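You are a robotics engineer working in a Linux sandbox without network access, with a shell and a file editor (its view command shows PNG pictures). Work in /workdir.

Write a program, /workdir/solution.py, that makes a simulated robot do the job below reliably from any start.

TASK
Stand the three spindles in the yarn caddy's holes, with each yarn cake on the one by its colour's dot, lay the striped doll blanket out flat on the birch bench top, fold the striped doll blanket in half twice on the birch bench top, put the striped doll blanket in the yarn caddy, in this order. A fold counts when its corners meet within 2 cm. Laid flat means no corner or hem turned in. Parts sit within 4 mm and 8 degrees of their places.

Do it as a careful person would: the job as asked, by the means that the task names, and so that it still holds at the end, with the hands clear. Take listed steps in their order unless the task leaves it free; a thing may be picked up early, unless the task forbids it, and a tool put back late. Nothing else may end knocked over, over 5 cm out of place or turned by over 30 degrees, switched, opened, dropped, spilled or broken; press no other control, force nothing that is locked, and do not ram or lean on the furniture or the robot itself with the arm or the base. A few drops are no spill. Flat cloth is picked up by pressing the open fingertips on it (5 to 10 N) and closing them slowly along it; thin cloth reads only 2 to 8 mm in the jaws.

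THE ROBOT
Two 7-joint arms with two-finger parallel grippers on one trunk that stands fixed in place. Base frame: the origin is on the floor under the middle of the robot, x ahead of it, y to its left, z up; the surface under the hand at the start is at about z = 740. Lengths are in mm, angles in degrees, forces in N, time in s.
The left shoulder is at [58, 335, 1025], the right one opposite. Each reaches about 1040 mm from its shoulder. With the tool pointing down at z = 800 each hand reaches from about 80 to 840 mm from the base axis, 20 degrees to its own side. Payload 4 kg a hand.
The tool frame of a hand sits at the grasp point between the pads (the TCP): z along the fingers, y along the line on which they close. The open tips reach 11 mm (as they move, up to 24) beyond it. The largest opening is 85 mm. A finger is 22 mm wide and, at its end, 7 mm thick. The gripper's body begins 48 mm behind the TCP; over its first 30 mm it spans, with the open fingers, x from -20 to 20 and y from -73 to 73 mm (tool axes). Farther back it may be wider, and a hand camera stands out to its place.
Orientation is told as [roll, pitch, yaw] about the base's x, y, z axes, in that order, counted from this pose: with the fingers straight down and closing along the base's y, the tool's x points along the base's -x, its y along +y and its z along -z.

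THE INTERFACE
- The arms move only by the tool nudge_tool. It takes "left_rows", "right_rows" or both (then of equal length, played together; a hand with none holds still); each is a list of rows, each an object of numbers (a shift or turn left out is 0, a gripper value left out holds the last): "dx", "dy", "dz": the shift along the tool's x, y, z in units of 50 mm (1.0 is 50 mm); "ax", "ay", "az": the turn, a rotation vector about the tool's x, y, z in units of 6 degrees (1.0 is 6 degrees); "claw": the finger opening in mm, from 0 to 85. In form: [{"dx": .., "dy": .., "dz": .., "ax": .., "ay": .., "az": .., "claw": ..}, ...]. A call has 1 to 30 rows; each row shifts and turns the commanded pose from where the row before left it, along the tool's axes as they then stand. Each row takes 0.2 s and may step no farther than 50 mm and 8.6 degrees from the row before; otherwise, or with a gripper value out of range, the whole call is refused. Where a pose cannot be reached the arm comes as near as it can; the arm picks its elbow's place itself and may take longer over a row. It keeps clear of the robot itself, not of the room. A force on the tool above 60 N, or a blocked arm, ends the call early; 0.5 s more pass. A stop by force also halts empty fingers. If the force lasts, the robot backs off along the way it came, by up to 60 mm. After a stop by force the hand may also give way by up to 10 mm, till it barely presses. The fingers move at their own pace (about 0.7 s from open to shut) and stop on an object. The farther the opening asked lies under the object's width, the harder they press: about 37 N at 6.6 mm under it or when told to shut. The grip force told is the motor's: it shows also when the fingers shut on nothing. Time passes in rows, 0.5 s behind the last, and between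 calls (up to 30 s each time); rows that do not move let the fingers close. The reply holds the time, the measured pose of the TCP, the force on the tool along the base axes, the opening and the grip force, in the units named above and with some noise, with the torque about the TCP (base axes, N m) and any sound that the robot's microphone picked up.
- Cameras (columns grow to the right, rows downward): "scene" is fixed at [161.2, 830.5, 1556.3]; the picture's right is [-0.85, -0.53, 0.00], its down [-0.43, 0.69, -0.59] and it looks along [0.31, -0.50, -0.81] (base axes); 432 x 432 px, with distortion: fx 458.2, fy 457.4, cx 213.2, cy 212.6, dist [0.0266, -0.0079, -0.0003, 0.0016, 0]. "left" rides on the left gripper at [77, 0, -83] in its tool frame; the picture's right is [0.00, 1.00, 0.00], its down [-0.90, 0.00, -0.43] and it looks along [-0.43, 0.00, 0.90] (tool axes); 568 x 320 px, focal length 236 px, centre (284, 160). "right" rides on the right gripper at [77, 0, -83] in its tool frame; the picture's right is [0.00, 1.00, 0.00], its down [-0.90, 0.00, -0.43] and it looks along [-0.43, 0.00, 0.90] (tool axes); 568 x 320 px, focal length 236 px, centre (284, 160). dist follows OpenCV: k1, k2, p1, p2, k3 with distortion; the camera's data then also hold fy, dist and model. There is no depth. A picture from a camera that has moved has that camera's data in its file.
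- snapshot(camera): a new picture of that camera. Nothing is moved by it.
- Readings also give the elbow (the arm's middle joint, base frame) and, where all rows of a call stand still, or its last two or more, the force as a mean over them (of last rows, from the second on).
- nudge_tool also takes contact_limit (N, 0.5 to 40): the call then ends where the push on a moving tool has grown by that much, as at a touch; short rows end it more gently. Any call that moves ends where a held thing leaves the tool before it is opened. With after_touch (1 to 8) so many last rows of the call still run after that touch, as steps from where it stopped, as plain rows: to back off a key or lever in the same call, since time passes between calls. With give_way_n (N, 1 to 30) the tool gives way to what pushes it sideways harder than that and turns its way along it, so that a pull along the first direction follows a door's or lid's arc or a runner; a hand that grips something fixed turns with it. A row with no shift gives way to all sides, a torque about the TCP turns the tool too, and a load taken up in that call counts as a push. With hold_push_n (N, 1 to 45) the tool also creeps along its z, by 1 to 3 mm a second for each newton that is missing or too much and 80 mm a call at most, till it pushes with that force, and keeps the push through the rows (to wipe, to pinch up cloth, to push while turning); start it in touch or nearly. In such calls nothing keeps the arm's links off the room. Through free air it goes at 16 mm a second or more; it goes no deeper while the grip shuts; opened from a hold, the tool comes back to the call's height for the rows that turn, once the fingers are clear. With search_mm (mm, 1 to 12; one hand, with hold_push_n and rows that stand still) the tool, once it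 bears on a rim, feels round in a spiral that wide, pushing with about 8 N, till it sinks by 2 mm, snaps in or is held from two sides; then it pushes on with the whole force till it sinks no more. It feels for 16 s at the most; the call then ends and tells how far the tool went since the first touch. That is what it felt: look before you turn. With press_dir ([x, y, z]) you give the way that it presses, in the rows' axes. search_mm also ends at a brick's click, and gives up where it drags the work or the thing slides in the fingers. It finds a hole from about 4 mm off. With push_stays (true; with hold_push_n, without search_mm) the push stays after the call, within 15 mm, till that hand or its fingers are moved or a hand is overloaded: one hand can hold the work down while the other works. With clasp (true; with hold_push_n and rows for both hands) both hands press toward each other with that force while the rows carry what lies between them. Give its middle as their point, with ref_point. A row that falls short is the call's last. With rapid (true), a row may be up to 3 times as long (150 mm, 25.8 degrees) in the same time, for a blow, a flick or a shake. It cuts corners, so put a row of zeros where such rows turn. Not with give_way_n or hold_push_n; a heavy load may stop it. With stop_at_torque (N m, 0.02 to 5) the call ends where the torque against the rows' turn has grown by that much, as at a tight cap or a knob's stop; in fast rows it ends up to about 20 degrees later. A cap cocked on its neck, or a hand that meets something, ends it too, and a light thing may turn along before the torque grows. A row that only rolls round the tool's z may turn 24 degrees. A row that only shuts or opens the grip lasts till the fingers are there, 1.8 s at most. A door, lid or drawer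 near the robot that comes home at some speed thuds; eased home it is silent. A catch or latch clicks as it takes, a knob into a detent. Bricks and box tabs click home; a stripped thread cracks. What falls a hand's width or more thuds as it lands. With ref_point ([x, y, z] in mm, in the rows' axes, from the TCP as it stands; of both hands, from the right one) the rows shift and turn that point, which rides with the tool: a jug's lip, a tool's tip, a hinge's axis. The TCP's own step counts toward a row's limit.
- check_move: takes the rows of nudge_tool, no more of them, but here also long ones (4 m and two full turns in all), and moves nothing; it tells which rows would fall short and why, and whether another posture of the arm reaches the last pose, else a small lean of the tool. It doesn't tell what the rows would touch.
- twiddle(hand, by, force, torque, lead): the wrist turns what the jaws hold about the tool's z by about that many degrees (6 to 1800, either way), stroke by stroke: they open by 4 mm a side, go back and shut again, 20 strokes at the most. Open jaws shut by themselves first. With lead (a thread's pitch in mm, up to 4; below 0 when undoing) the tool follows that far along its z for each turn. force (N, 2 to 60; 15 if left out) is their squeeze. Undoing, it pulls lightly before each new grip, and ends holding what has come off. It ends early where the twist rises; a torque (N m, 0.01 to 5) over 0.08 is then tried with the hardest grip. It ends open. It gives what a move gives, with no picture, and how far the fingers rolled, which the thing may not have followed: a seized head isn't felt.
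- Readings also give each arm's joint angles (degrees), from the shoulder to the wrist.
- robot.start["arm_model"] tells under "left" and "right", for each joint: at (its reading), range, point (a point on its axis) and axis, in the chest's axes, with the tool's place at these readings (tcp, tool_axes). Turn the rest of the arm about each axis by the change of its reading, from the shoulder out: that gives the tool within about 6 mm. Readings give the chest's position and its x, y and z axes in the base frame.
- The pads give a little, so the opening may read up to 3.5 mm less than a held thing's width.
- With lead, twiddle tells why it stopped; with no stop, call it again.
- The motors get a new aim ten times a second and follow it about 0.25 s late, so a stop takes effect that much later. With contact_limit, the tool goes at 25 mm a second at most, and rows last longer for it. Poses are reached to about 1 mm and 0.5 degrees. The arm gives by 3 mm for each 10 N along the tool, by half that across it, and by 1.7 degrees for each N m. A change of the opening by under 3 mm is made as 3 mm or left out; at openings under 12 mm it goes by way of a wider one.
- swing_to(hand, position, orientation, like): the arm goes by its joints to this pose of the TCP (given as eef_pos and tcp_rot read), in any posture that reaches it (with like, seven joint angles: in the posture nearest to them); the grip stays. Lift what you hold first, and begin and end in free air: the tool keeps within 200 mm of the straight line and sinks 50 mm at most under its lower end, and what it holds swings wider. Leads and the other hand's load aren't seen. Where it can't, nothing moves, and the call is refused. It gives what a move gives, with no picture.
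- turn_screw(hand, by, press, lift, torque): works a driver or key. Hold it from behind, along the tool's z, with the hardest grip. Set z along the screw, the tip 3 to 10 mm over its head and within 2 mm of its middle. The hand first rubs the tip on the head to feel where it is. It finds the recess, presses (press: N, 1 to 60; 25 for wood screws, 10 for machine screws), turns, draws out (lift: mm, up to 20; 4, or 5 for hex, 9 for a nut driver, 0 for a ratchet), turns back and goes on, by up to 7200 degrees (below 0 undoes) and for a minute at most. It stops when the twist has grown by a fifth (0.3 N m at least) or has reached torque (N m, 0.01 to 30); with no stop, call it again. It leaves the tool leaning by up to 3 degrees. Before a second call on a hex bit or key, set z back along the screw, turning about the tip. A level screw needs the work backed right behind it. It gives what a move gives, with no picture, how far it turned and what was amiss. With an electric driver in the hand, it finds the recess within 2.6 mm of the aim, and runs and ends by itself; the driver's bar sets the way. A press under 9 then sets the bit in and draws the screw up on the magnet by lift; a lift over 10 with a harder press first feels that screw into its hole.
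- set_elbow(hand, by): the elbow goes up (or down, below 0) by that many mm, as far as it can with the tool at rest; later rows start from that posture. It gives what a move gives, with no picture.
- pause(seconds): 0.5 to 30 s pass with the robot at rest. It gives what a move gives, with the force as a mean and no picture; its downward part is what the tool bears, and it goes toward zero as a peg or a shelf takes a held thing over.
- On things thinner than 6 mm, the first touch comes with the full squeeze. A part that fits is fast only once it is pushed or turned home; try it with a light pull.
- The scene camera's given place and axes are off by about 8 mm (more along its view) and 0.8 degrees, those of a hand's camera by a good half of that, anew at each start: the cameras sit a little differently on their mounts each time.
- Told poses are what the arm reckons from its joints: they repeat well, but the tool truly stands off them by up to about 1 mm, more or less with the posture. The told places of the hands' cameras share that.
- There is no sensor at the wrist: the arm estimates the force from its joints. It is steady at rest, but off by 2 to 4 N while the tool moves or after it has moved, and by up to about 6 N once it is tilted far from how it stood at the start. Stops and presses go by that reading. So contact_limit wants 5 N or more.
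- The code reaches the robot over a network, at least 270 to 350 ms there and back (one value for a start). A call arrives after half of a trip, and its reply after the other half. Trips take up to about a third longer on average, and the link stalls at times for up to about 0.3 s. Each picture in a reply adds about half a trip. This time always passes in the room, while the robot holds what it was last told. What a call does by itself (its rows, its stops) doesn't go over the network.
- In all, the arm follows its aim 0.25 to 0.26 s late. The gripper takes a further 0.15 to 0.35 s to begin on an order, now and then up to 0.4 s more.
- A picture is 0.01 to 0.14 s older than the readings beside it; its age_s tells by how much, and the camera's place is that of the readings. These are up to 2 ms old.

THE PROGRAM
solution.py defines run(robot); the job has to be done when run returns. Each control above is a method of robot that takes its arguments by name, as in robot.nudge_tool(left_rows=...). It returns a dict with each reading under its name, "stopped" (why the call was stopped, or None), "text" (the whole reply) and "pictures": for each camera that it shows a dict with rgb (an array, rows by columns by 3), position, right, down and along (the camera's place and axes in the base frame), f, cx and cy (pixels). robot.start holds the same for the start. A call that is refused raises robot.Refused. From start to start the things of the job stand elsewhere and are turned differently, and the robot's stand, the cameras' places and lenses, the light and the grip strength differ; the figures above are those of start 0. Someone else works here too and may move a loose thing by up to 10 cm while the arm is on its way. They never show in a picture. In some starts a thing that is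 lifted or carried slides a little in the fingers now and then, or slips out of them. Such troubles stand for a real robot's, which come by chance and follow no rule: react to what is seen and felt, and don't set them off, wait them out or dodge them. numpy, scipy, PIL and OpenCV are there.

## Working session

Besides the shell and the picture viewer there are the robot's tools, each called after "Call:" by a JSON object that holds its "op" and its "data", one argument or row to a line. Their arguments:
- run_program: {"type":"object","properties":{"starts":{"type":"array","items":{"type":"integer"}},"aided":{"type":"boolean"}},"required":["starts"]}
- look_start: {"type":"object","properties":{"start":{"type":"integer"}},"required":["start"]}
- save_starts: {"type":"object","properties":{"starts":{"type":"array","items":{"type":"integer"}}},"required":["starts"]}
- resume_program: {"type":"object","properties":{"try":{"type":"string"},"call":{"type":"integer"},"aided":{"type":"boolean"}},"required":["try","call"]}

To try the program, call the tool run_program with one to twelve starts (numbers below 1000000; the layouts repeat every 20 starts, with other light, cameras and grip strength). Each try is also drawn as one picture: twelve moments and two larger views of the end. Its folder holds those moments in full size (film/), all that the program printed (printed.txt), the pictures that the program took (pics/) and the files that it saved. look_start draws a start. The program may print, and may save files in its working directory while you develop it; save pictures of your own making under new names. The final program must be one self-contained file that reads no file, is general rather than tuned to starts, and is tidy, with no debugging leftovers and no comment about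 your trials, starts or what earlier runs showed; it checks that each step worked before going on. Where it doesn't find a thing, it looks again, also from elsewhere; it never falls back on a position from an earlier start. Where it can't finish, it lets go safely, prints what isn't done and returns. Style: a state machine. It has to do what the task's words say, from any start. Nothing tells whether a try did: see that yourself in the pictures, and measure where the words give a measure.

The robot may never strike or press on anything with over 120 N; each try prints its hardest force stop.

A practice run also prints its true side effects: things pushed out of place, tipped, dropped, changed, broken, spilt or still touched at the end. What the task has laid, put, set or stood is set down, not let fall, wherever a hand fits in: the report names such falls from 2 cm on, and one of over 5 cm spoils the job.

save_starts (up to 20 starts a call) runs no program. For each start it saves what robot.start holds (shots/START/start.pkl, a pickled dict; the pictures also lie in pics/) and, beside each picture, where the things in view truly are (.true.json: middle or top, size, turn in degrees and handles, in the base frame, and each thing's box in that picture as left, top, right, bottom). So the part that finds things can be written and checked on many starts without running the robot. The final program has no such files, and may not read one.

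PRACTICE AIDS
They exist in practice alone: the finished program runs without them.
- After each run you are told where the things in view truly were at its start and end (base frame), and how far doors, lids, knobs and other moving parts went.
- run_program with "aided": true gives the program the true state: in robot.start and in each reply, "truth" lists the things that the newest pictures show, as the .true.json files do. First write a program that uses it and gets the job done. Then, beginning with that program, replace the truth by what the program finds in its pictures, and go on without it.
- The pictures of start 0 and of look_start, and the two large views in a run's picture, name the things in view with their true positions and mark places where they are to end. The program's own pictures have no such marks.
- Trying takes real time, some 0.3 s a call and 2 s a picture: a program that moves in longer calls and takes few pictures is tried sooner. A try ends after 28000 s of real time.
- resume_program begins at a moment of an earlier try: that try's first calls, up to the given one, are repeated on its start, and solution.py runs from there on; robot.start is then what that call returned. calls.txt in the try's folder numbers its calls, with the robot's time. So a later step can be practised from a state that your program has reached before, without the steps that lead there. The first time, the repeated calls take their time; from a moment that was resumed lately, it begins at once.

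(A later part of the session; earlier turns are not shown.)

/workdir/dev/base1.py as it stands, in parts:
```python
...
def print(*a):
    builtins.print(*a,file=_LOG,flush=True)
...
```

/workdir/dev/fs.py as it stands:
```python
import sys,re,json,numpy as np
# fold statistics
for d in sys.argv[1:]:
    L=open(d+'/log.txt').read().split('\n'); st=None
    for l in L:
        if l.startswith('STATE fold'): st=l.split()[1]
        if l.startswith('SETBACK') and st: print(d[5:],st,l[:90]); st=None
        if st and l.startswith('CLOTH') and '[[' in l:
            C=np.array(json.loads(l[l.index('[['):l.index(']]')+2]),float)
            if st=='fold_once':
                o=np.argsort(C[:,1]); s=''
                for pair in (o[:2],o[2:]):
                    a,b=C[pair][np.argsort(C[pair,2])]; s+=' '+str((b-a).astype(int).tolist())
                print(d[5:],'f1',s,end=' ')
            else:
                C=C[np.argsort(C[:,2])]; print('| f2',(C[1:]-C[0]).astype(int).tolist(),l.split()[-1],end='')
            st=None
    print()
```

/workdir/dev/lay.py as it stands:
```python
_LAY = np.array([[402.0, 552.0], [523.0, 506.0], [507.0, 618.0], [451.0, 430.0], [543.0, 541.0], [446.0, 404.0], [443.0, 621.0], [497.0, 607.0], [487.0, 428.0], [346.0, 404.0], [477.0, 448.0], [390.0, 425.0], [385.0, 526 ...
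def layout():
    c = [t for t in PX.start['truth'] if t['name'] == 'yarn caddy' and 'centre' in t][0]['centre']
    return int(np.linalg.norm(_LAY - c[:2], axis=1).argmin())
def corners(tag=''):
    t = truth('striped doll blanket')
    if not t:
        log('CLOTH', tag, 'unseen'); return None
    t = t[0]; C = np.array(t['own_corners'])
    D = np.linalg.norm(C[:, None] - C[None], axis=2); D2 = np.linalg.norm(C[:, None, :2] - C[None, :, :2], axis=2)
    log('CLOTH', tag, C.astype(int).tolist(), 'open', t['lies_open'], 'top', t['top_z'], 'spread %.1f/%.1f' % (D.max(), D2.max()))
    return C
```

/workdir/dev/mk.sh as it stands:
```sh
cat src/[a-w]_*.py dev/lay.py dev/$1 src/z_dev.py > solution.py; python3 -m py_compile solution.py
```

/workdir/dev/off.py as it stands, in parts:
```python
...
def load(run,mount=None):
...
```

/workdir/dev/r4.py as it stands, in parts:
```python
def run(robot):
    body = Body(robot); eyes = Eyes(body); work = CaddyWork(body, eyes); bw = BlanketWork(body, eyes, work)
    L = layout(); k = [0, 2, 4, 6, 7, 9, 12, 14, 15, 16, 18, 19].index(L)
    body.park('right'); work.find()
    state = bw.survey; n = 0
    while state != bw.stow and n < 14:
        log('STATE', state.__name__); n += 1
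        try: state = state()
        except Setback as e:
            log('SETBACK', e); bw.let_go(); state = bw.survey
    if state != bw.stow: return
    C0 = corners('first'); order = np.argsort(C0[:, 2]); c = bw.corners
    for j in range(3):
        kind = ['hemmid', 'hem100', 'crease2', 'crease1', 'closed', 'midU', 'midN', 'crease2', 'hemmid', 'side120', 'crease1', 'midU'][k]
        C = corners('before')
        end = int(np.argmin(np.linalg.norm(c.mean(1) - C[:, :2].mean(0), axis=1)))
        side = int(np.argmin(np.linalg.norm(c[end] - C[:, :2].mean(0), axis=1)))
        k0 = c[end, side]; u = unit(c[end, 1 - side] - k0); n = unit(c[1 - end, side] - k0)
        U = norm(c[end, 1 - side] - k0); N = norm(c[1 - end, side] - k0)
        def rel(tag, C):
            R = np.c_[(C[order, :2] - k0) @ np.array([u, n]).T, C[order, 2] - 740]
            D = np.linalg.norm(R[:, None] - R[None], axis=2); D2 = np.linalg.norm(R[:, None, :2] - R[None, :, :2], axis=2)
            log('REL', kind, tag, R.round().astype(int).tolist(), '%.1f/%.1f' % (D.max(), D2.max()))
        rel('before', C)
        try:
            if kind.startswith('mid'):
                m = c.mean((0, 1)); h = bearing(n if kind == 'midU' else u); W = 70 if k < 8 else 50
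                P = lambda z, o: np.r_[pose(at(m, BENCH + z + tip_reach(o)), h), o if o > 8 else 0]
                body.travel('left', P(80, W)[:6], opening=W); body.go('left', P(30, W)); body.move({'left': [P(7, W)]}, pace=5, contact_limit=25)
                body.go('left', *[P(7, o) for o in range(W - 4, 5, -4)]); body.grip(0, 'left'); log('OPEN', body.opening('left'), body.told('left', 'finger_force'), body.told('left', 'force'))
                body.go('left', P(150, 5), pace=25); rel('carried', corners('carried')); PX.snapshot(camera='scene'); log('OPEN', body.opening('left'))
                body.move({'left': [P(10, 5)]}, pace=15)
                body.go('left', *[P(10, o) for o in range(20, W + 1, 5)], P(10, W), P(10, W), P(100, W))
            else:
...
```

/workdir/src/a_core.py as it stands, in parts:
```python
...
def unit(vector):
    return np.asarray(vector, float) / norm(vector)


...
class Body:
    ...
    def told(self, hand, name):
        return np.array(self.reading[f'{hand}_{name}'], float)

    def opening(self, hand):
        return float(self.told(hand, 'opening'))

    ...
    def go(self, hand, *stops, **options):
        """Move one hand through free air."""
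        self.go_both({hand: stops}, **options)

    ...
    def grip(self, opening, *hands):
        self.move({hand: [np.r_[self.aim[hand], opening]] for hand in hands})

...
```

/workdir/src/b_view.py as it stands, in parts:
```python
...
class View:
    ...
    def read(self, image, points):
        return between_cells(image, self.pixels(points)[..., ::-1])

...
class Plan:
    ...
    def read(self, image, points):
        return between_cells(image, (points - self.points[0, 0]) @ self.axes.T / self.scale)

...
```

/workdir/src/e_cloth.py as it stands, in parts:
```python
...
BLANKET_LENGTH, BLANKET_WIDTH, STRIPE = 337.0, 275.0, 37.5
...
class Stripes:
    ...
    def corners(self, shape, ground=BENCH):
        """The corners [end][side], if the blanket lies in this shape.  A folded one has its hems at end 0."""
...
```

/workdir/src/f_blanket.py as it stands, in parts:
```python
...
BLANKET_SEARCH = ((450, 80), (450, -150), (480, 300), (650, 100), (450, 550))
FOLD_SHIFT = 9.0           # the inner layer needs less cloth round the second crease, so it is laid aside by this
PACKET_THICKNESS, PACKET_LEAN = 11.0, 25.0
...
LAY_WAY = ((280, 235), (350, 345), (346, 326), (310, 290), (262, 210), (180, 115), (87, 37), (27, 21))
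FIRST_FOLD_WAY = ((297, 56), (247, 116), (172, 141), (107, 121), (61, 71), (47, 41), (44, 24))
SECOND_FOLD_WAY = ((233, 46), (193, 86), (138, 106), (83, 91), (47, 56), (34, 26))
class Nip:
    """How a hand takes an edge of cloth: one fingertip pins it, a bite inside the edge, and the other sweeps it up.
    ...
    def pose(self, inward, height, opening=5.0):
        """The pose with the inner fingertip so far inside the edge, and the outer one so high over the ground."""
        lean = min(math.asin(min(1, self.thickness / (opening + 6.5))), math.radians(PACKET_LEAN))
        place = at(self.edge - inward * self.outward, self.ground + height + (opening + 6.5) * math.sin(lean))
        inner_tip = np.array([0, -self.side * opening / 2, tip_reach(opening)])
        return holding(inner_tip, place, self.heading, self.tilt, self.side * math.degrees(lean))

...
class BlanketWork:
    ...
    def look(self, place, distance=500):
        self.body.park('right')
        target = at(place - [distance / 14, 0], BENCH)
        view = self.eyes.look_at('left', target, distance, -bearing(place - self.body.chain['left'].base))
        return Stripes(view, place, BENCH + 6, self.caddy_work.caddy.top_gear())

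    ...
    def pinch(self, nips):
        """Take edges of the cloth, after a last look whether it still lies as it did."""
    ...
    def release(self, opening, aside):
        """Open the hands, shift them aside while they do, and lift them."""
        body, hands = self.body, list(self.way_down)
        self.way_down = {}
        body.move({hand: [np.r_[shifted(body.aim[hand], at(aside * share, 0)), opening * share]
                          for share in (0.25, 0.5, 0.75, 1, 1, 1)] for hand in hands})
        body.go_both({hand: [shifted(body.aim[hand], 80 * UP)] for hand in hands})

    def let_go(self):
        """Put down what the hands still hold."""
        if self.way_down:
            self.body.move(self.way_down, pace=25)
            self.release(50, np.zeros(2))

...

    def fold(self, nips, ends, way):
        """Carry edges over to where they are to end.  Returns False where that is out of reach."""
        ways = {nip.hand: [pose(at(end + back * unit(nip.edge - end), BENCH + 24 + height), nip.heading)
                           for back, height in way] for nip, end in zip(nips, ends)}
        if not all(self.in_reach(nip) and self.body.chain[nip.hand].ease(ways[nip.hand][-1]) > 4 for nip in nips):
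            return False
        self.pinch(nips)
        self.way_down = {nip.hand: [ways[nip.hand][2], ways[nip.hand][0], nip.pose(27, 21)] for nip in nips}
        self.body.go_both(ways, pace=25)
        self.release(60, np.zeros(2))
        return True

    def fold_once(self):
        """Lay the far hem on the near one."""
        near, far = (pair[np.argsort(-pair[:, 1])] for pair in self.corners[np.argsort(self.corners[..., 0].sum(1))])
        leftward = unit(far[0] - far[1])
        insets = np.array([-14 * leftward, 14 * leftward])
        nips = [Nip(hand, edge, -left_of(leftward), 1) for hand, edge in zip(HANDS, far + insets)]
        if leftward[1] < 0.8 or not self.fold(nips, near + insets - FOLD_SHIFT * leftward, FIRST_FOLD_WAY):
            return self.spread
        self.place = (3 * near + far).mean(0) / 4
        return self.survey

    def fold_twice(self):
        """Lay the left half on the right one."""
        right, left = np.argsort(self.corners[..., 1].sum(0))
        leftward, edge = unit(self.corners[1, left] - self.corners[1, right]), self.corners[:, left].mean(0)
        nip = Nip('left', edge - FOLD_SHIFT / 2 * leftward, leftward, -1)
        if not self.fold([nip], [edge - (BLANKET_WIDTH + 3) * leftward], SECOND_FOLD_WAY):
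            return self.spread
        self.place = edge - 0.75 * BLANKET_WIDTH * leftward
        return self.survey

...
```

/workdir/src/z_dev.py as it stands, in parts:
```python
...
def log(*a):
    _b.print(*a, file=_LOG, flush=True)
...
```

```bash
cd /workdir; python3 - <<'E'
p='src/f_blanket.py'; s=open(p).read()
s=s.replace("FOLD_SHIFT = 9.0 ","FOLD_SHIFT = 7.0 ")
s=s.replace("[edge - (BLANKET_WIDTH + 3) * leftward]","[edge - BLANKET_WIDTH * leftward]")
s=s.replace("(61, 71), (47, 41), (44, 24))","(66, 71), (52, 41), (49, 24))")
s=s.replace("def fold(self, nips, ends, way):","def fold(self, nips, ends, way, flick):")
s=s.replace("self.release(60, np.zeros(2))\n        return True","self.release(60, flick * unit(ends[0] - nips[0].edge))\n        return True")
s=s.replace("FIRST_FOLD_WAY):","FIRST_FOLD_WAY, 25):").replace("SECOND_FOLD_WAY):","SECOND_FOLD_WAY, 0):")
open(p,'w').write(s)
p='dev/r4.py'; s=open(p).read()
a=s.index("        kind = ["); b=s.index("        C = corners('before')")
s=s[:a]+"        kind = ['base', 'reverse', 'high', 'inward', 'bite38', 'lean35'][k % 6]\n"+s[b:]
s=s.replace("[0, 2, 4, 6, 7, 9, 12, 14, 15, 16, 18, 19]","[1, 3, 5, 8, 9, 10, 11, 13, 14, 17, 18, 19]").replace("for j in range(3):","global PACKET_LEAN\n    for j in range(2):")
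a=s.index("            if kind.startswith('mid')"); b=s.index("        except Setback as e:\n            log('SETBACK', e); bw.let_go()\n        bw.stripes")
s=s[:a]+'''            bite, length = (38 if kind == 'bite38' else 46), 170
            if kind == 'lean35': PACKET_LEAN = 35.0
            nip = Nip('left', k0 + 64 * u, -n, 1, bite, 15.0 if kind == 'lean35' else PACKET_THICKNESS)
            bw.pinch([nip]); log('OPEN', body.opening('left'), body.told('left', 'finger_force'), body.told('left', 'force')); rel('pinched', corners('pinched'))
            def held(*sz): return [nip.pose(s, z, 12) for s, z in sz]
            body.go('left', *held((bite + 5, 45), (bite + 40, 105), (length - 15, length + 10)), pace=25); rel('carried', corners('carried')); PX.snapshot(camera='scene')
            log('OPEN', body.opening('left'))
            last = {'reverse': [(bite - 4, 8), (bite, 2)], 'high': [(bite - 10, 18)], 'inward': [(bite - 15, 26), (bite, 4)]}.get(kind, [(bite - 10, 6)])
            body.go('left', *held((length - 15, length - bite + 20), (length - 45, length - bite - 5), (bite + 15, 45), *last), pace=25)
            bw.way_down = {}; eyes.look('left'); rel('down', corners('down'))
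            if kind == 'reverse':
                body.go('left', *[np.r_[nip.pose(bite, 2, o), o] for o in (20, 26, 32, 38, 44, 50, 56, 56, 56)], nip.pose(bite, 110, 56))
            else:
                body.grip(50, 'left')
                body.go('left', *held((bite - 30, 31 + last[-1][1] - 6), (bite - 30, 110)), pace=25)
'''+s[b:]
open('dev/r5.py','w').write(s)
E
sh dev/mk.sh r5.py
```

```text
(no output)
```

Call:
{"op": "run_program", "data": {
  "starts": [1,3,5,8,9,10,11,13,14,17,18,19],
  "aided": true
}}

```text
start 1: the program ran to its end; ended at 277 s after 110 calls; force stops 0; side effects: none; picture: runs/025_start1/film.png
truly, at the start (base frame, mm): caddy spindle middle [575.0, 413.0, 752.0], turned 64.0 degrees; yarn cake middle [518.0, 508.0, 766.0], turned -116.0 degrees; caddy spindle middle [602.0, 467.0, 752.0], turned 64.0 degrees; yarn cake middle [554.0, 580.0, 766.0], turned -116.0 degrees; caddy spindle middle [629.0, 520.0, 752.0], turned 64.0 degrees; yarn cake middle [483.0, 437.0, 766.0], turned -116.0 degrees; striped doll blanket middle [397.0, 121.0, 765.0], its own corners [[412.0, 102.0, 743.0], [412.0, 210.0, 743.0], [352.0, 186.0, 758.0], [327.0, -6.0, 743.0]], 26% lying open; birch bench top top [585.0, 405.0, 740.0], turned -90.0 degrees; yarn caddy top [562.0, 487.0, 746.0], turned 64.0 degrees; yarn caddy middle [523.0, 506.0, 756.0], turned 64.0 degrees; orange jumper middle [613.0, -187.0, 769.0], its own corners (two of the hem, then the upper outer ends) [[719.0, -194.0, 744.0], [515.0, -257.0, 743.0], [559.0, -198.0, 743.0], [610.0, -136.0, 743.0]], the middle of its top edge [644.0, -241.0, 741.0], 17% lying open
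truly, at the end (base frame, mm): caddy spindle middle [575.0, 413.0, 752.0], turned 64.0 degrees; yarn cake middle [518.0, 508.0, 766.0], turned -116.0 degrees; caddy spindle middle [602.0, 467.0, 752.0], turned 64.0 degrees; yarn cake middle [554.0, 580.0, 766.0], turned -116.0 degrees; caddy spindle middle [629.0, 520.0, 752.0], turned 64.0 degrees; yarn cake middle [483.0, 437.0, 766.0], turned -116.0 degrees; striped doll blanket middle [424.0, 6.0, 754.0], its own corners [[368.0, -64.0, 743.0], [353.0, -58.0, 757.0], [354.0, -71.0, 749.0], [355.0, -70.0, 743.0]], 26% lying open; birch bench top top [585.0, 405.0, 740.0], turned -90.0 degrees; yarn caddy top [562.0, 487.0, 746.0], turned 64.0 degrees; orange jumper middle [613.0, -187.0, 769.0], its own corners (two of the hem, then the upper outer ends) [[719.0, -194.0, 744.0], [515.0, -257.0, 743.0], [559.0, -198.0, 743.0], [610.0, -136.0, 743.0]], the middle of its top edge [644.0, -241.0, 741.0], 17% lying open

start 3: the program ran to its end; ended at 232 s after 95 calls; force stops 0; side effects: none; picture: runs/025_start3/film.png
truly, at the start (base frame, mm): caddy spindle middle [554.0, 400.0, 752.0], turned 108.0 degrees; yarn cake middle [446.0, 428.0, 766.0], turned -72.0 degrees; caddy spindle middle [535.0, 457.0, 752.0], turned 108.0 degrees; yarn cake middle [422.0, 505.0, 766.0], turned -72.0 degrees; caddy spindle middle [517.0, 514.0, 752.0], turned 108.0 degrees; yarn cake middle [471.0, 352.0, 766.0], turned -72.0 degrees; striped doll blanket middle [397.0, 20.0, 765.0], its own corners [[412.0, 1.0, 743.0], [412.0, 110.0, 743.0], [352.0, 86.0, 758.0], [327.0, -106.0, 743.0]], 26% lying open; birch bench top top [585.0, 305.0, 740.0], turned -90.0 degrees; yarn caddy top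 [493.0, 444.0, 746.0], turned 108.0 degrees; yarn caddy middle [451.0, 430.0, 756.0], turned 108.0 degrees
truly, at the end (base frame, mm): caddy spindle middle [554.0, 400.0, 752.0], turned 108.0 degrees; yarn cake middle [446.0, 428.0, 766.0], turned -72.0 degrees; caddy spindle middle [535.0, 457.0, 752.0], turned 108.0 degrees; yarn cake middle [422.0, 505.0, 766.0], turned -72.0 degrees; caddy spindle middle [517.0, 514.0, 752.0], turned 108.0 degrees; yarn cake middle [471.0, 352.0, 766.0], turned -72.0 degrees; striped doll blanket middle [422.0, -26.0, 755.0], its own corners [[367.0, -83.0, 743.0], [346.0, -82.0, 752.0], [349.0, -100.0, 747.0], [351.0, -98.0, 743.0]], 25% lying open; birch bench top top [585.0, 305.0, 740.0], turned -90.0 degrees; yarn caddy top [493.0, 444.0, 746.0], turned 108.0 degrees; orange jumper middle [613.0, -287.0, 769.0], its own corners (two of the hem, then the upper outer ends) [[719.0, -294.0, 744.0], [515.0, -358.0, 743.0], [559.0, -298.0, 743.0], [610.0, -236.0, 743.0]], the middle of its top edge [644.0, -342.0, 741.0], 17% lying open

start 5: the program ran to its end; ended at 226 s after 97 calls; force stops 0; side effects: none; picture: runs/025_start5/film.png
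truly, at the start (base frame, mm): caddy spindle middle [504.0, 314.0, 752.0], turned 67.0 degrees; yarn cake middle [441.0, 406.0, 766.0], turned -113.0 degrees; caddy spindle middle [527.0, 369.0, 752.0], turned 67.0 degrees; yarn cake middle [473.0, 480.0, 766.0], turned -113.0 degrees; caddy spindle middle [551.0, 425.0, 752.0], turned 67.0 degrees; yarn cake middle [410.0, 333.0, 766.0], turned -113.0 degrees; striped doll blanket middle [397.0, 21.0, 765.0], its own corners [[412.0, 2.0, 743.0], [412.0, 110.0, 743.0], [352.0, 86.0, 758.0], [327.0, -106.0, 743.0]], 26% lying open; birch bench top top [585.0, 305.0, 740.0], turned -90.0 degrees; yarn caddy top [486.0, 387.0, 746.0], turned 67.0 degrees; yarn caddy middle [446.0, 404.0, 756.0], turned 67.0 degrees; orange jumper middle [613.0, -287.0, 769.0], its own corners (two of the hem, then the upper outer ends) [[719.0, -294.0, 744.0], [515.0, -357.0, 743.0], [559.0, -298.0, 743.0], [610.0, -236.0, 743.0]], the middle of its top edge [644.0, -341.0, 741.0], 17% lying open
truly, at the end (base frame, mm): caddy spindle middle [504.0, 314.0, 752.0], turned 67.0 degrees; yarn cake middle [441.0, 406.0, 766.0], turned -113.0 degrees; caddy spindle middle [527.0, 369.0, 752.0], turned 67.0 degrees; yarn cake middle [473.0, 480.0, 766.0], turned -113.0 degrees; caddy spindle middle [551.0, 425.0, 752.0], turned 67.0 degrees; yarn cake middle [410.0, 333.0, 766.0], turned -113.0 degrees; striped doll blanket middle [404.0, -39.0, 754.0], its own corners [[351.0, -113.0, 743.0], [332.0, -102.0, 754.0], [334.0, -116.0, 749.0], [334.0, -117.0, 743.0]], 26% lying open; birch bench top top [585.0, 305.0, 740.0], turned -90.0 degrees; yarn caddy top [486.0, 387.0, 746.0], turned 67.0 degrees; orange jumper middle [613.0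, -287.0, 769.0], its own corners (two of the hem, then the upper outer ends) [[719.0, -294.0, 744.0], [515.0, -357.0, 743.0], [559.0, -298.0, 743.0], [610.0, -236.0, 743.0]], the middle of its top edge [644.0, -341.0, 741.0], 17% lying open

start 8: the program ran to its end; ended at 233 s after 97 calls; force stops 0; side effects: none; picture: runs/025_start8/film.png
truly, at the start (base frame, mm): caddy spindle middle [578.0, 372.0, 752.0], turned 93.0 degrees; yarn cake middle [482.0, 428.0, 766.0], turned -87.0 degrees; caddy spindle middle [575.0, 432.0, 752.0], turned 93.0 degrees; yarn cake middle [478.0, 508.0, 766.0], turned -87.0 degrees; caddy spindle middle [573.0, 492.0, 752.0], turned 93.0 degrees; yarn cake middle [486.0, 348.0, 766.0], turned -87.0 degrees; striped doll blanket middle [397.0, 20.0, 765.0], its own corners [[412.0, 1.0, 743.0], [412.0, 110.0, 743.0], [352.0, 86.0, 758.0], [327.0, -106.0, 743.0]], 26% lying open; birch bench top top [585.0, 305.0, 740.0], turned -90.0 degrees; yarn caddy top [531.0, 430.0, 746.0], turned 93.0 degrees; yarn caddy middle [487.0, 428.0, 756.0], turned 93.0 degrees
truly, at the end (base frame, mm): caddy spindle middle [578.0, 372.0, 752.0], turned 93.0 degrees; yarn cake middle [482.0, 428.0, 766.0], turned -87.0 degrees; caddy spindle middle [575.0, 432.0, 752.0], turned 93.0 degrees; yarn cake middle [478.0, 508.0, 766.0], turned -87.0 degrees; caddy spindle middle [573.0, 492.0, 752.0], turned 93.0 degrees; yarn cake middle [486.0, 348.0, 766.0], turned -87.0 degrees; striped doll blanket middle [425.0, -20.0, 754.0], its own corners [[369.0, -89.0, 753.0], [362.0, -94.0, 752.0], [361.0, -82.0, 763.0], [370.0, -82.0, 747.0]], 26% lying open; birch bench top top [585.0, 305.0, 740.0], turned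 -90.0 degrees; yarn caddy top [531.0, 430.0, 746.0], turned 93.0 degrees; orange jumper middle [613.0, -287.0, 769.0], its own corners (two of the hem, then the upper outer ends) [[719.0, -294.0, 744.0], [515.0, -358.0, 743.0], [559.0, -298.0, 743.0], [610.0, -236.0, 743.0]], the middle of its top edge [644.0, -342.0, 741.0], 17% lying open

start 9: the program ran to its end; ended at 272 s after 111 calls; force stops 0; side effects: none; picture: runs/025_start9/film.png
truly, at the start (base frame, mm): caddy spindle middle [399.0, 497.0, 752.0], turned -175.0 degrees; yarn cake middle [346.0, 399.0, 766.0], turned 5.0 degrees; caddy spindle middle [339.0, 492.0, 752.0], turned -175.0 degrees; yarn cake middle [267.0, 392.0, 766.0], turned 5.0 degrees; caddy spindle middle [279.0, 487.0, 752.0], turned -175.0 degrees; yarn cake middle [426.0, 406.0, 766.0], turned 5.0 degrees; striped doll blanket middle [397.0, -30.0, 765.0], its own corners [[412.0, -49.0, 743.0], [412.0, 60.0, 743.0], [352.0, 36.0, 758.0], [327.0, -156.0, 743.0]], 26% lying open; birch bench top top [585.0, 255.0, 740.0], turned -90.0 degrees; yarn caddy top [342.0, 448.0, 746.0], turned -175.0 degrees; yarn caddy middle [346.0, 404.0, 756.0], turned -175.0 degrees
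truly, at the end (base frame, mm): caddy spindle middle [399.0, 497.0, 752.0], turned -175.0 degrees; yarn cake middle [346.0, 399.0, 766.0], turned 5.0 degrees; caddy spindle middle [339.0, 492.0, 752.0], turned -175.0 degrees; yarn cake middle [267.0, 392.0, 766.0], turned 5.0 degrees; caddy spindle middle [279.0, 487.0, 752.0], turned -175.0 degrees; yarn cake middle [426.0, 406.0, 766.0], turned 5.0 degrees; striped doll blanket middle [406.0, -9.0, 753.0], its own corners [[335.0, -71.0, 743.0], [327.0, -76.0, 743.0], [333.0, -71.0, 757.0], [321.0, -47.0, 755.0]], 26% lying open; birch bench top top [585.0, 255.0, 740.0], turned -90.0 degrees; yarn caddy top [342.0, 448.0, 746.0], turned -175.0 degrees; orange jumper middle [613.0, -337.0, 769.0], its own corners (two of the hem, then the upper outer ends) [[719.0, -344.0, 744.0], [515.0, -408.0, 743.0], [559.0, -348.0, 743.0], [610.0, -286.0, 743.0]], the middle of its top edge [644.0, -392.0, 741.0], 17% lying open

start 10: the program ran to its end; ended at 193 s after 82 calls; force stops 0; side effects: none; picture: runs/025_start10/film.png
truly, at the start (base frame, mm): caddy spindle middle [451.0, 552.0, 752.0], turned -132.0 degrees; yarn cake middle [481.0, 445.0, 766.0], turned 48.0 degrees; caddy spindle middle [411.0, 507.0, 752.0], turned -132.0 degrees; yarn cake middle [427.0, 385.0, 766.0], turned 48.0 degrees; caddy spindle middle [371.0, 462.0, 752.0], turned -132.0 degrees; yarn cake middle [534.0, 504.0, 766.0], turned 48.0 degrees; striped doll blanket middle [447.0, 20.0, 765.0], its own corners [[462.0, 1.0, 743.0], [462.0, 110.0, 743.0], [402.0, 86.0, 758.0], [377.0, -106.0, 743.0]], 26% lying open; birch bench top top [635.0, 305.0, 740.0], turned -90.0 degrees; yarn caddy top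 [444.0, 477.0, 746.0], turned -132.0 degrees; yarn caddy middle [477.0, 448.0, 756.0], turned -132.0 degrees
truly, at the end (base frame, mm): caddy spindle middle [451.0, 552.0, 752.0], turned -132.0 degrees; yarn cake middle [481.0, 445.0, 766.0], turned 48.0 degrees; caddy spindle middle [411.0, 507.0, 752.0], turned -132.0 degrees; yarn cake middle [427.0, 385.0, 766.0], turned 48.0 degrees; caddy spindle middle [371.0, 462.0, 752.0], turned -132.0 degrees; yarn cake middle [534.0, 504.0, 766.0], turned 48.0 degrees; striped doll blanket middle [413.0, -16.0, 755.0], its own corners [[335.0, -69.0, 742.0], [330.0, -63.0, 757.0], [332.0, -79.0, 751.0], [331.0, -74.0, 747.0]], 25% lying open; birch bench top top [635.0, 305.0, 740.0], turned -90.0 degrees; yarn caddy top [444.0, 477.0, 746.0], turned -132.0 degrees

start 11: the program ran to its end; ended at 233 s after 96 calls; force stops 0; side effects: none; picture: runs/025_start11/film.png
truly, at the start (base frame, mm): caddy spindle middle [301.0, 485.0, 752.0], turned -90.0 degrees; yarn cake middle [395.0, 425.0, 766.0], turned 90.0 degrees; caddy spindle middle [301.0, 425.0, 752.0], turned -90.0 degrees; yarn cake middle [395.0, 345.0, 766.0], turned 90.0 degrees; caddy spindle middle [301.0, 365.0, 752.0], turned -90.0 degrees; yarn cake middle [395.0, 505.0, 766.0], turned 90.0 degrees; striped doll blanket middle [397.0, 20.0, 765.0], its own corners [[412.0, 1.0, 743.0], [412.0, 110.0, 743.0], [352.0, 86.0, 758.0], [327.0, -106.0, 743.0]], 26% lying open; birch bench top top [585.0, 305.0, 740.0], turned -90.0 degrees; yarn caddy top [346.0, 425.0, 746.0], turned -90.0 degrees; yarn caddy middle [390.0, 425.0, 756.0], turned -90.0 degrees
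truly, at the end (base frame, mm): caddy spindle middle [301.0, 485.0, 752.0], turned -90.0 degrees; yarn cake middle [395.0, 425.0, 766.0], turned 90.0 degrees; caddy spindle middle [301.0, 425.0, 752.0], turned -90.0 degrees; yarn cake middle [395.0, 345.0, 766.0], turned 90.0 degrees; caddy spindle middle [301.0, 365.0, 752.0], turned -90.0 degrees; yarn cake middle [395.0, 505.0, 766.0], turned 90.0 degrees; striped doll blanket middle [412.0, -25.0, 756.0], its own corners [[390.0, -74.0, 742.0], [333.0, -87.0, 752.0], [335.0, -100.0, 748.0], [341.0, -104.0, 744.0]], 25% lying open; birch bench top top [585.0, 305.0, 740.0], turned -90.0 degrees; yarn caddy top [346.0, 425.0, 746.0], turned -90.0 degrees; orange jumper middle [613.0, -287.0, 769.0], its own corners (two of the hem, then the upper outer ends) [[719.0, -294.0, 744.0], [515.0, -358.0, 743.0], [559.0, -298.0, 743.0], [610.0, -236.0, 743.0]], the middle of its top edge [644.0, -342.0, 741.0], 17% lying open

start 13: the program ran to its end; ended at 223 s after 91 calls; force stops 0; side effects: none; picture: runs/025_start13/film.png
truly, at the start (base frame, mm): caddy spindle middle [399.0, 452.0, 752.0], turned -19.0 degrees; yarn cake middle [486.0, 522.0, 766.0], turned 161.0 degrees; caddy spindle middle [456.0, 433.0, 752.0], turned -19.0 degrees; yarn cake middle [561.0, 496.0, 766.0], turned 161.0 degrees; caddy spindle middle [512.0, 414.0, 752.0], turned -19.0 degrees; yarn cake middle [410.0, 547.0, 766.0], turned 161.0 degrees; striped doll blanket middle [447.0, 170.0, 765.0], its own corners [[462.0, 151.0, 743.0], [462.0, 260.0, 743.0], [402.0, 236.0, 758.0], [377.0, 44.0, 743.0]], 26% lying open; birch bench top top [635.0, 455.0, 740.0], turned -90.0 degrees; yarn caddy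 top [470.0, 475.0, 746.0], turned -19.0 degrees; yarn caddy middle [484.0, 517.0, 756.0], turned -19.0 degrees; orange jumper middle [663.0, -137.0, 769.0], its own corners (two of the hem, then the upper outer ends) [[769.0, -144.0, 744.0], [565.0, -208.0, 743.0], [609.0, -148.0, 743.0], [660.0, -86.0, 743.0]], the middle of its top edge [694.0, -192.0, 741.0], 17% lying open
truly, at the end (base frame, mm): caddy spindle middle [399.0, 452.0, 752.0], turned -19.0 degrees; yarn cake middle [486.0, 522.0, 766.0], turned 161.0 degrees; caddy spindle middle [456.0, 433.0, 752.0], turned -19.0 degrees; yarn cake middle [561.0, 496.0, 766.0], turned 161.0 degrees; caddy spindle middle [512.0, 414.0, 752.0], turned -19.0 degrees; yarn cake middle [410.0, 547.0, 766.0], turned 161.0 degrees; striped doll blanket middle [414.0, 56.0, 755.0], its own corners [[351.0, 3.0, 743.0], [336.0, 0.0, 753.0], [334.0, -13.0, 748.0], [336.0, -12.0, 743.0]], 26% lying open; birch bench top top [635.0, 455.0, 740.0], turned -90.0 degrees; yarn caddy top [470.0, 475.0, 746.0], turned -19.0 degrees

start 14: the program ran to its end; ended at 191 s after 83 calls; force stops 0; side effects: none; picture: runs/025_start14/film.png
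truly, at the start (base frame, mm): caddy spindle middle [377.0, 404.0, 752.0], turned -15.0 degrees; yarn cake middle [459.0, 479.0, 766.0], turned 165.0 degrees; caddy spindle middle [435.0, 389.0, 752.0], turned -15.0 degrees; yarn cake middle [536.0, 458.0, 766.0], turned 165.0 degrees; caddy spindle middle [493.0, 373.0, 752.0], turned -15.0 degrees; yarn cake middle [382.0, 500.0, 766.0], turned 165.0 degrees; striped doll blanket middle [397.0, 120.0, 765.0], its own corners [[412.0, 101.0, 743.0], [412.0, 210.0, 743.0], [352.0, 186.0, 758.0], [327.0, -6.0, 743.0]], 26% lying open; birch bench top top [585.0, 405.0, 740.0], turned -90.0 degrees; yarn caddy top [446.0, 432.0, 746.0], turned -15.0 degrees; yarn caddy middle [458.0, 474.0, 756.0], turned -15.0 degrees; orange jumper middle [613.0, -187.0, 769.0], its own corners (two of the hem, then the upper outer ends) [[719.0, -194.0, 744.0], [515.0, -258.0, 743.0], [559.0, -198.0, 743.0], [610.0, -136.0, 743.0]], the middle of its top edge [644.0, -242.0, 741.0], 17% lying open
truly, at the end (base frame, mm): caddy spindle middle [377.0, 404.0, 752.0], turned -15.0 degrees; yarn cake middle [459.0, 479.0, 766.0], turned 165.0 degrees; caddy spindle middle [435.0, 389.0, 752.0], turned -15.0 degrees; yarn cake middle [536.0, 458.0, 766.0], turned 165.0 degrees; caddy spindle middle [493.0, 373.0, 752.0], turned -15.0 degrees; yarn cake middle [382.0, 500.0, 766.0], turned 165.0 degrees; striped doll blanket middle [402.0, -3.0, 754.0], its own corners [[329.0, -68.0, 743.0], [325.0, -60.0, 760.0], [327.0, -74.0, 753.0], [327.0, -76.0, 747.0]], 26% lying open; birch bench top top [585.0, 405.0, 740.0], turned -90.0 degrees; yarn caddy top [446.0, 432.0, 746.0], turned -15.0 degrees; orange jumper middle [613.0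, -187.0, 769.0], its own corners (two of the hem, then the upper outer ends) [[719.0, -194.0, 744.0], [515.0, -258.0, 743.0], [559.0, -198.0, 743.0], [610.0, -136.0, 743.0]], the middle of its top edge [644.0, -242.0, 741.0], 17% lying open

start 17: the program ran to its end; ended at 230 s after 96 calls; force stops 0; side effects: none; picture: runs/025_start17/film.png
truly, at the start (base frame, mm): caddy spindle middle [385.0, 475.0, 752.0], turned -21.0 degrees; yarn cake middle [474.0, 542.0, 766.0], turned 159.0 degrees; caddy spindle middle [441.0, 454.0, 752.0], turned -21.0 degrees; yarn cake middle [548.0, 514.0, 766.0], turned 159.0 degrees; caddy spindle middle [497.0, 433.0, 752.0], turned -21.0 degrees; yarn cake middle [399.0, 570.0, 766.0], turned 159.0 degrees; striped doll blanket middle [397.0, 171.0, 765.0], its own corners [[412.0, 152.0, 743.0], [412.0, 260.0, 743.0], [352.0, 236.0, 758.0], [327.0, 44.0, 743.0]], 26% lying open; birch bench top top [585.0, 455.0, 740.0], turned -90.0 degrees; yarn caddy top [456.0, 496.0, 746.0], turned -21.0 degrees; yarn caddy middle [472.0, 537.0, 756.0], turned -21.0 degrees; orange jumper middle [613.0, -137.0, 769.0], its own corners (two of the hem, then the upper outer ends) [[719.0, -144.0, 744.0], [515.0, -207.0, 743.0], [559.0, -148.0, 743.0], [610.0, -86.0, 743.0]], the middle of its top edge [644.0, -191.0, 741.0], 17% lying open
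truly, at the end (base frame, mm): caddy spindle middle [385.0, 475.0, 752.0], turned -21.0 degrees; yarn cake middle [474.0, 542.0, 766.0], turned 159.0 degrees; caddy spindle middle [441.0, 454.0, 752.0], turned -21.0 degrees; yarn cake middle [548.0, 514.0, 766.0], turned 159.0 degrees; caddy spindle middle [497.0, 433.0, 752.0], turned -21.0 degrees; yarn cake middle [399.0, 570.0, 766.0], turned 159.0 degrees; striped doll blanket middle [433.0, 60.0, 754.0], its own corners [[377.0, -13.0, 742.0], [370.0, -12.0, 757.0], [371.0, -23.0, 751.0], [369.0, -24.0, 746.0]], 26% lying open; birch bench top top [585.0, 455.0, 740.0], turned -90.0 degrees; yarn caddy top [456.0, 496.0, 746.0], turned -21.0 degrees; low basket middle [618.0, -345.0, 770.0], turned -87.0 degrees; orange jumper middle [613.0, -137.0, 769.0], its own corners (two of the hem, then the upper outer ends) [[719.0, -144.0, 744.0], [515.0, -207.0, 743.0], [559.0, -148.0, 743.0], [610.0, -86.0, 743.0]], the middle of its top edge [644.0, -191.0, 741.0], 17% lying open

start 18: the program ran to its end; ended at 229 s after 96 calls; force stops 0; side effects: none; picture: runs/025_start18/film.png
truly, at the start (base frame, mm): caddy spindle middle [351.0, 485.0, 752.0], turned -90.0 degrees; yarn cake middle [445.0, 425.0, 766.0], turned 90.0 degrees; caddy spindle middle [351.0, 425.0, 752.0], turned -90.0 degrees; yarn cake middle [445.0, 345.0, 766.0], turned 90.0 degrees; caddy spindle middle [351.0, 365.0, 752.0], turned -90.0 degrees; yarn cake middle [445.0, 505.0, 766.0], turned 90.0 degrees; striped doll blanket middle [447.0, 20.0, 765.0], its own corners [[462.0, 1.0, 743.0], [462.0, 110.0, 743.0], [402.0, 86.0, 758.0], [377.0, -106.0, 743.0]], 26% lying open; birch bench top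 top [635.0, 305.0, 740.0], turned -90.0 degrees; yarn caddy top [396.0, 425.0, 746.0], turned -90.0 degrees; yarn caddy middle [440.0, 425.0, 756.0], turned -90.0 degrees
truly, at the end (base frame, mm): caddy spindle middle [351.0, 485.0, 752.0], turned -90.0 degrees; yarn cake middle [445.0, 425.0, 766.0], turned 90.0 degrees; caddy spindle middle [351.0, 425.0, 752.0], turned -90.0 degrees; yarn cake middle [445.0, 345.0, 766.0], turned 90.0 degrees; caddy spindle middle [351.0, 365.0, 752.0], turned -90.0 degrees; yarn cake middle [445.0, 505.0, 766.0], turned 90.0 degrees; striped doll blanket middle [423.0, -21.0, 754.0], its own corners [[356.0, -83.0, 743.0], [350.0, -80.0, 757.0], [351.0, -93.0, 751.0], [351.0, -93.0, 746.0]], 25% lying open; birch bench top top [635.0, 305.0, 740.0], turned -90.0 degrees; yarn caddy top [396.0, 425.0, 746.0], turned -90.0 degrees

start 19: the program ran to its end; ended at 188 s after 80 calls; force stops 0; side effects: none; picture: runs/025_start19/film.png
truly, at the start (base frame, mm): caddy spindle middle [351.0, 535.0, 752.0], turned -90.0 degrees; yarn cake middle [445.0, 475.0, 766.0], turned 90.0 degrees; caddy spindle middle [351.0, 475.0, 752.0], turned -90.0 degrees; yarn cake middle [445.0, 395.0, 766.0], turned 90.0 degrees; caddy spindle middle [351.0, 415.0, 752.0], turned -90.0 degrees; yarn cake middle [445.0, 555.0, 766.0], turned 90.0 degrees; striped doll blanket middle [447.0, 70.0, 765.0], its own corners [[462.0, 51.0, 743.0], [462.0, 160.0, 743.0], [402.0, 136.0, 758.0], [377.0, -56.0, 743.0]], 26% lying open; birch bench top top [635.0, 355.0, 740.0], turned -90.0 degrees; yarn caddy top [396.0, 475.0, 746.0], turned -90.0 degrees; yarn caddy middle [440.0, 475.0, 756.0], turned -90.0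 degrees
truly, at the end (base frame, mm): caddy spindle middle [351.0, 535.0, 752.0], turned -90.0 degrees; yarn cake middle [445.0, 475.0, 766.0], turned 90.0 degrees; caddy spindle middle [351.0, 475.0, 752.0], turned -90.0 degrees; yarn cake middle [445.0, 395.0, 766.0], turned 90.0 degrees; caddy spindle middle [351.0, 415.0, 752.0], turned -90.0 degrees; yarn cake middle [445.0, 555.0, 766.0], turned 90.0 degrees; striped doll blanket middle [405.0, -29.0, 755.0], its own corners [[340.0, -88.0, 742.0], [327.0, -83.0, 755.0], [325.0, -95.0, 747.0], [328.0, -95.0, 743.0]], 26% lying open; birch bench top top [635.0, 355.0, 740.0], turned -90.0 degrees; yarn caddy top [396.0, 475.0, 746.0], turned -90.0 degrees
```

```bash
cd /workdir; for s in 1 11 3 13 5 14 8 17 9 18 10 19; do echo "= $s"; grep "REL\|SETBACK\|OPEN" runs/025_start$s/log.txt | grep -v "carried\|pinched\|down" | awk '/^OPEN/{o=o" "$2; next} /before/{if(!b){print; b=1}; next} {print $0, o; o=""}' | sed 's/, /,/g; s/REL //'; done; python3 dev/fs.py runs/025_start* | sed 's/, /,/g; s/| f2.*//'; for s in 1 11 3 13 5 14 8 17 9 18 10 19; do echo -n "$s: "; grep -c "STATE spread" runs/025_start$s/log.txt; done | tr '\n' ' '
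```

```text
= 1
base before [[6,-2,3],[1,-2,8],[-2,2,12],[9,5,20]] 18.7/11.3
base after [[8,11,3],[3,0,3],[0,-1,8],[13,0,20]] 20.6/14.4  12.5 11.9
base after [[2,16,3],[-3,2,3],[-4,1,9],[9,1,17]] 21.2/16.0  12.5 11.2
= 11
base before [[2,10,3],[-4,1,8],[0,1,13],[9,12,19]] 20.6/17.4
base after [[28,32,3],[-5,6,3],[0,3,6],[13,3,16]] 41.6/41.6  10.4 9.2
base after [[26,59,2],[-2,8,4],[2,2,8],[15,1,12]] 61.7/61.4  10.0 9.2
= 3
reverse before [[7,-3,3],[1,-3,8],[-1,1,13],[11,6,19]] 19.1/13.7
reverse after [[14,14,3],[4,2,3],[2,4,8],[15,4,17]] 17.9/15.2  14.3 13.2
reverse after [[15,21,3],[1,4,3],[-1,2,7],[17,1,12]] 25.4/25.1  14.0 12.4
= 13
reverse before [[9,-1,3],[1,-2,8],[0,-2,14],[12,7,19]] 17.7/14.6
reverse after [[17,11,3],[5,1,3],[3,1,8],[17,2,16]] 17.7/16.8  12.1 11.5
reverse after [[18,16,3],[3,0,3],[2,-2,8],[15,1,13]] 24.3/23.8  12.4 11.5
= 5
high before [[6,-2,3],[-1,-1,8],[-1,2,13],[11,7,19]] 19.1/14.6
high after [[1,7,3],[-2,-3,6],[-2,-3,12],[11,-3,17]] 19.8/14.0  13.3 12.1
high after [[-1,13,3],[-4,-4,3],[-3,-4,9],[11,-4,14]] 24.2/21.6  13.6 12.4
= 14
high before [[6,0,3],[-2,-2,8],[-1,0,14],[11,6,20]] 19.1/14.8
high after [[5,-4,10],[-2,-8,17],[-1,-7,22],[13,-7,29]] 20.8/15.0  13.5 12.3
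high after [[6,-4,3],[-2,-6,7],[0,-6,13],[14,-7,20]] 20.7/16.1  12.3 12.0
= 8
inward before [[9,1,3],[5,3,8],[0,1,13],[13,9,20]] 18.9/15.2
inward after [[9,14,3],[4,16,7],[-2,10,7],[11,10,19]] 17.7/13.1  12.0 11.6
inward after [[14,18,7],[7,16,13],[3,8,12],[15,9,23]] 18.3/14.7  12.4 12.0
= 17
inward before [[12,-3,3],[0,-4,8],[0,2,13],[7,7,18]] 18.4/13.0
inward after [[9,14,3],[-3,8,6],[-2,9,11],[8,11,18]] 16.4/13.1  14.3 12.7
inward after [[5,22,2],[-5,13,6],[-4,15,11],[7,15,17]] 16.6/13.7  13.5 12.7
= 9
bite38 before [[7,0,3],[2,2,8],[0,0,13],[12,8,20]] 19.3/13.9
bite38 after [[35,-21,16],[16,-11,3],[11,-18,3],[16,-13,17]] 27.4/24.1  11.2 9.5
bite38 after [[27,-7,15],[4,8,3],[-1,0,3],[4,6,17]] 31.7/29.3  8.8 8.2
= 18
bite38 before [[5,0,3],[-1,-2,8],[-2,2,13],[8,7,19]] 17.7/12.9
bite38 after [[3,15,3],[-3,11,7],[-3,11,12],[8,11,22]] 20.0/11.0  14.8 13.2
bite38 after [[9,7,3],[-1,1,6],[-1,1,11],[12,1,17]] 17.1/13.0  14.8 13.6
= 10
lean35 before [[6,0,3],[-1,0,8],[-2,1,13],[12,3,20]] 18.0/13.4
lean35 after [[12,0,3],[1,0,6],[-2,-2,10],[12,0,18]] 16.5/14.4  12.9 12.4
lean35 after [[9,-1,2],[4,-5,7],[-1,-4,11],[15,-7,17]] 17.2/16.1  13.1 12.0
= 19
lean35 before [[8,-2,3],[2,-3,8],[0,-2,13],[12,4,21]] 19.4/13.5
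lean35 after [[15,5,3],[6,-6,3],[4,-6,7],[15,-3,21]] 20.4/15.7  12.9 11.9
lean35 after [[10,11,2],[2,-1,3],[2,-4,7],[14,-3,15]] 19.0/16.7  11.6 10.9
025_start1 f1  [2,-5,7] [-9,-11,11] 
025_start10 f1  [0,-7,11] [-4,-6,5] 
025_start11 f1  [-8,-6,12] [-14,-10,6] 
025_start13 f1  [0,-8,9] [-12,-9,7] 
025_start14 f1  [0,-8,10] [-9,-8,8] 
025_start17 f1  [0,-12,9] [-9,-12,10] 
025_start18 f1  [-1,-6,10] [-7,-11,11] 
025_start19 f1  [1,-6,11] [-9,-8,11] 
025_start3 f1  [3,-6,12] [-8,-9,11] 
025_start5 f1  [2,-7,10] [-10,-9,9] 
025_start8 f1  [4,-4,8] [-10,-11,12] 
025_start9 f1  [2,-7,6] [-11,-10,10] 
1: 3 11: 2 3: 2 13: 2 5: 2 14: 1 8: 2 17: 2 9: 3 18: 2 10: 1 19: 1 
```

```bash
cd /workdir; python3 - <<'E'
import pickle,glob,cv2,numpy as np
np.set_printoptions(precision=0,suppress=True)
ims=[]
for s in (8,17,10,19):
    d=f'runs/025_start{s}'
    sh=pickle.load(open(d+'/shots.pkl','rb')); fs=[f for f in sorted(glob.glob(d+'/pics/*.png')) if '/000_' not in f][-len(sh):]
    for i,(a,f) in enumerate(zip(sh,fs)):
        if a['camera']=='scene':
            t=[t for t in a['truth'] if 'blanket' in t['name']][0]; print(s,{k:t[k] for k in t if k not in('name','own_corners')})
            im=cv2.imread(f); b=t.get('box')
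            ims.append(cv2.resize(im[20:220,180:432],None,fx=1.5,fy=1.5)); ims.append(cv2.resize(cv2.imread(fs[i+1]),(533,300))); break
    print([l for l in open(d+'/log.txt') if 'SHAPE 3' in l][0])
cv2.imwrite('tmp/m.png',np.vstack([np.hstack(ims[:4]),np.hstack(ims[4:])]))
E
```

```text
8 {'centre': [499.0, -12.0, 879.0], 'corners': [[459.0, 43.0, 944.0], [465.0, -70.0, 930.0], [524.0, -77.0, 823.0], [527.0, 43.0, 813.0]], 'top_z': 962.0, 'lies_open': 0.09}
SHAPE 3 [[345, -93], [343, 52], [509, -79], [506, 49]]

17 {'centre': [493.0, 60.0, 877.0], 'corners': [[455.0, 6.0, 919.0], [520.0, -4.0, 820.0], [531.0, 115.0, 813.0], [454.0, 119.0, 941.0]], 'top_z': 959.0, 'lies_open': 0.1}
SHAPE 3 [[345, -19], [336, 123], [512, -5], [501, 130]]

10 {'centre': [502.0, -23.0, 885.0], 'corners': [[454.0, -77.0, 929.0], [534.0, -88.0, 834.0], [550.0, 27.0, 826.0], [457.0, 30.0, 935.0]], 'top_z': 959.0, 'lies_open': 0.12}
SHAPE 3 [[337, -78], [352, 64], [502, -89], [515, 41]]

19 {'centre': [492.0, -33.0, 882.0], 'corners': [[453.0, -92.0, 933.0], [525.0, -98.0, 833.0], [537.0, 21.0, 822.0], [447.0, 23.0, 941.0]], 'top_z': 964.0, 'lies_open': 0.11}
SHAPE 3 [[335, -100], [338, 44], [500, -99], [503, 36]]
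```

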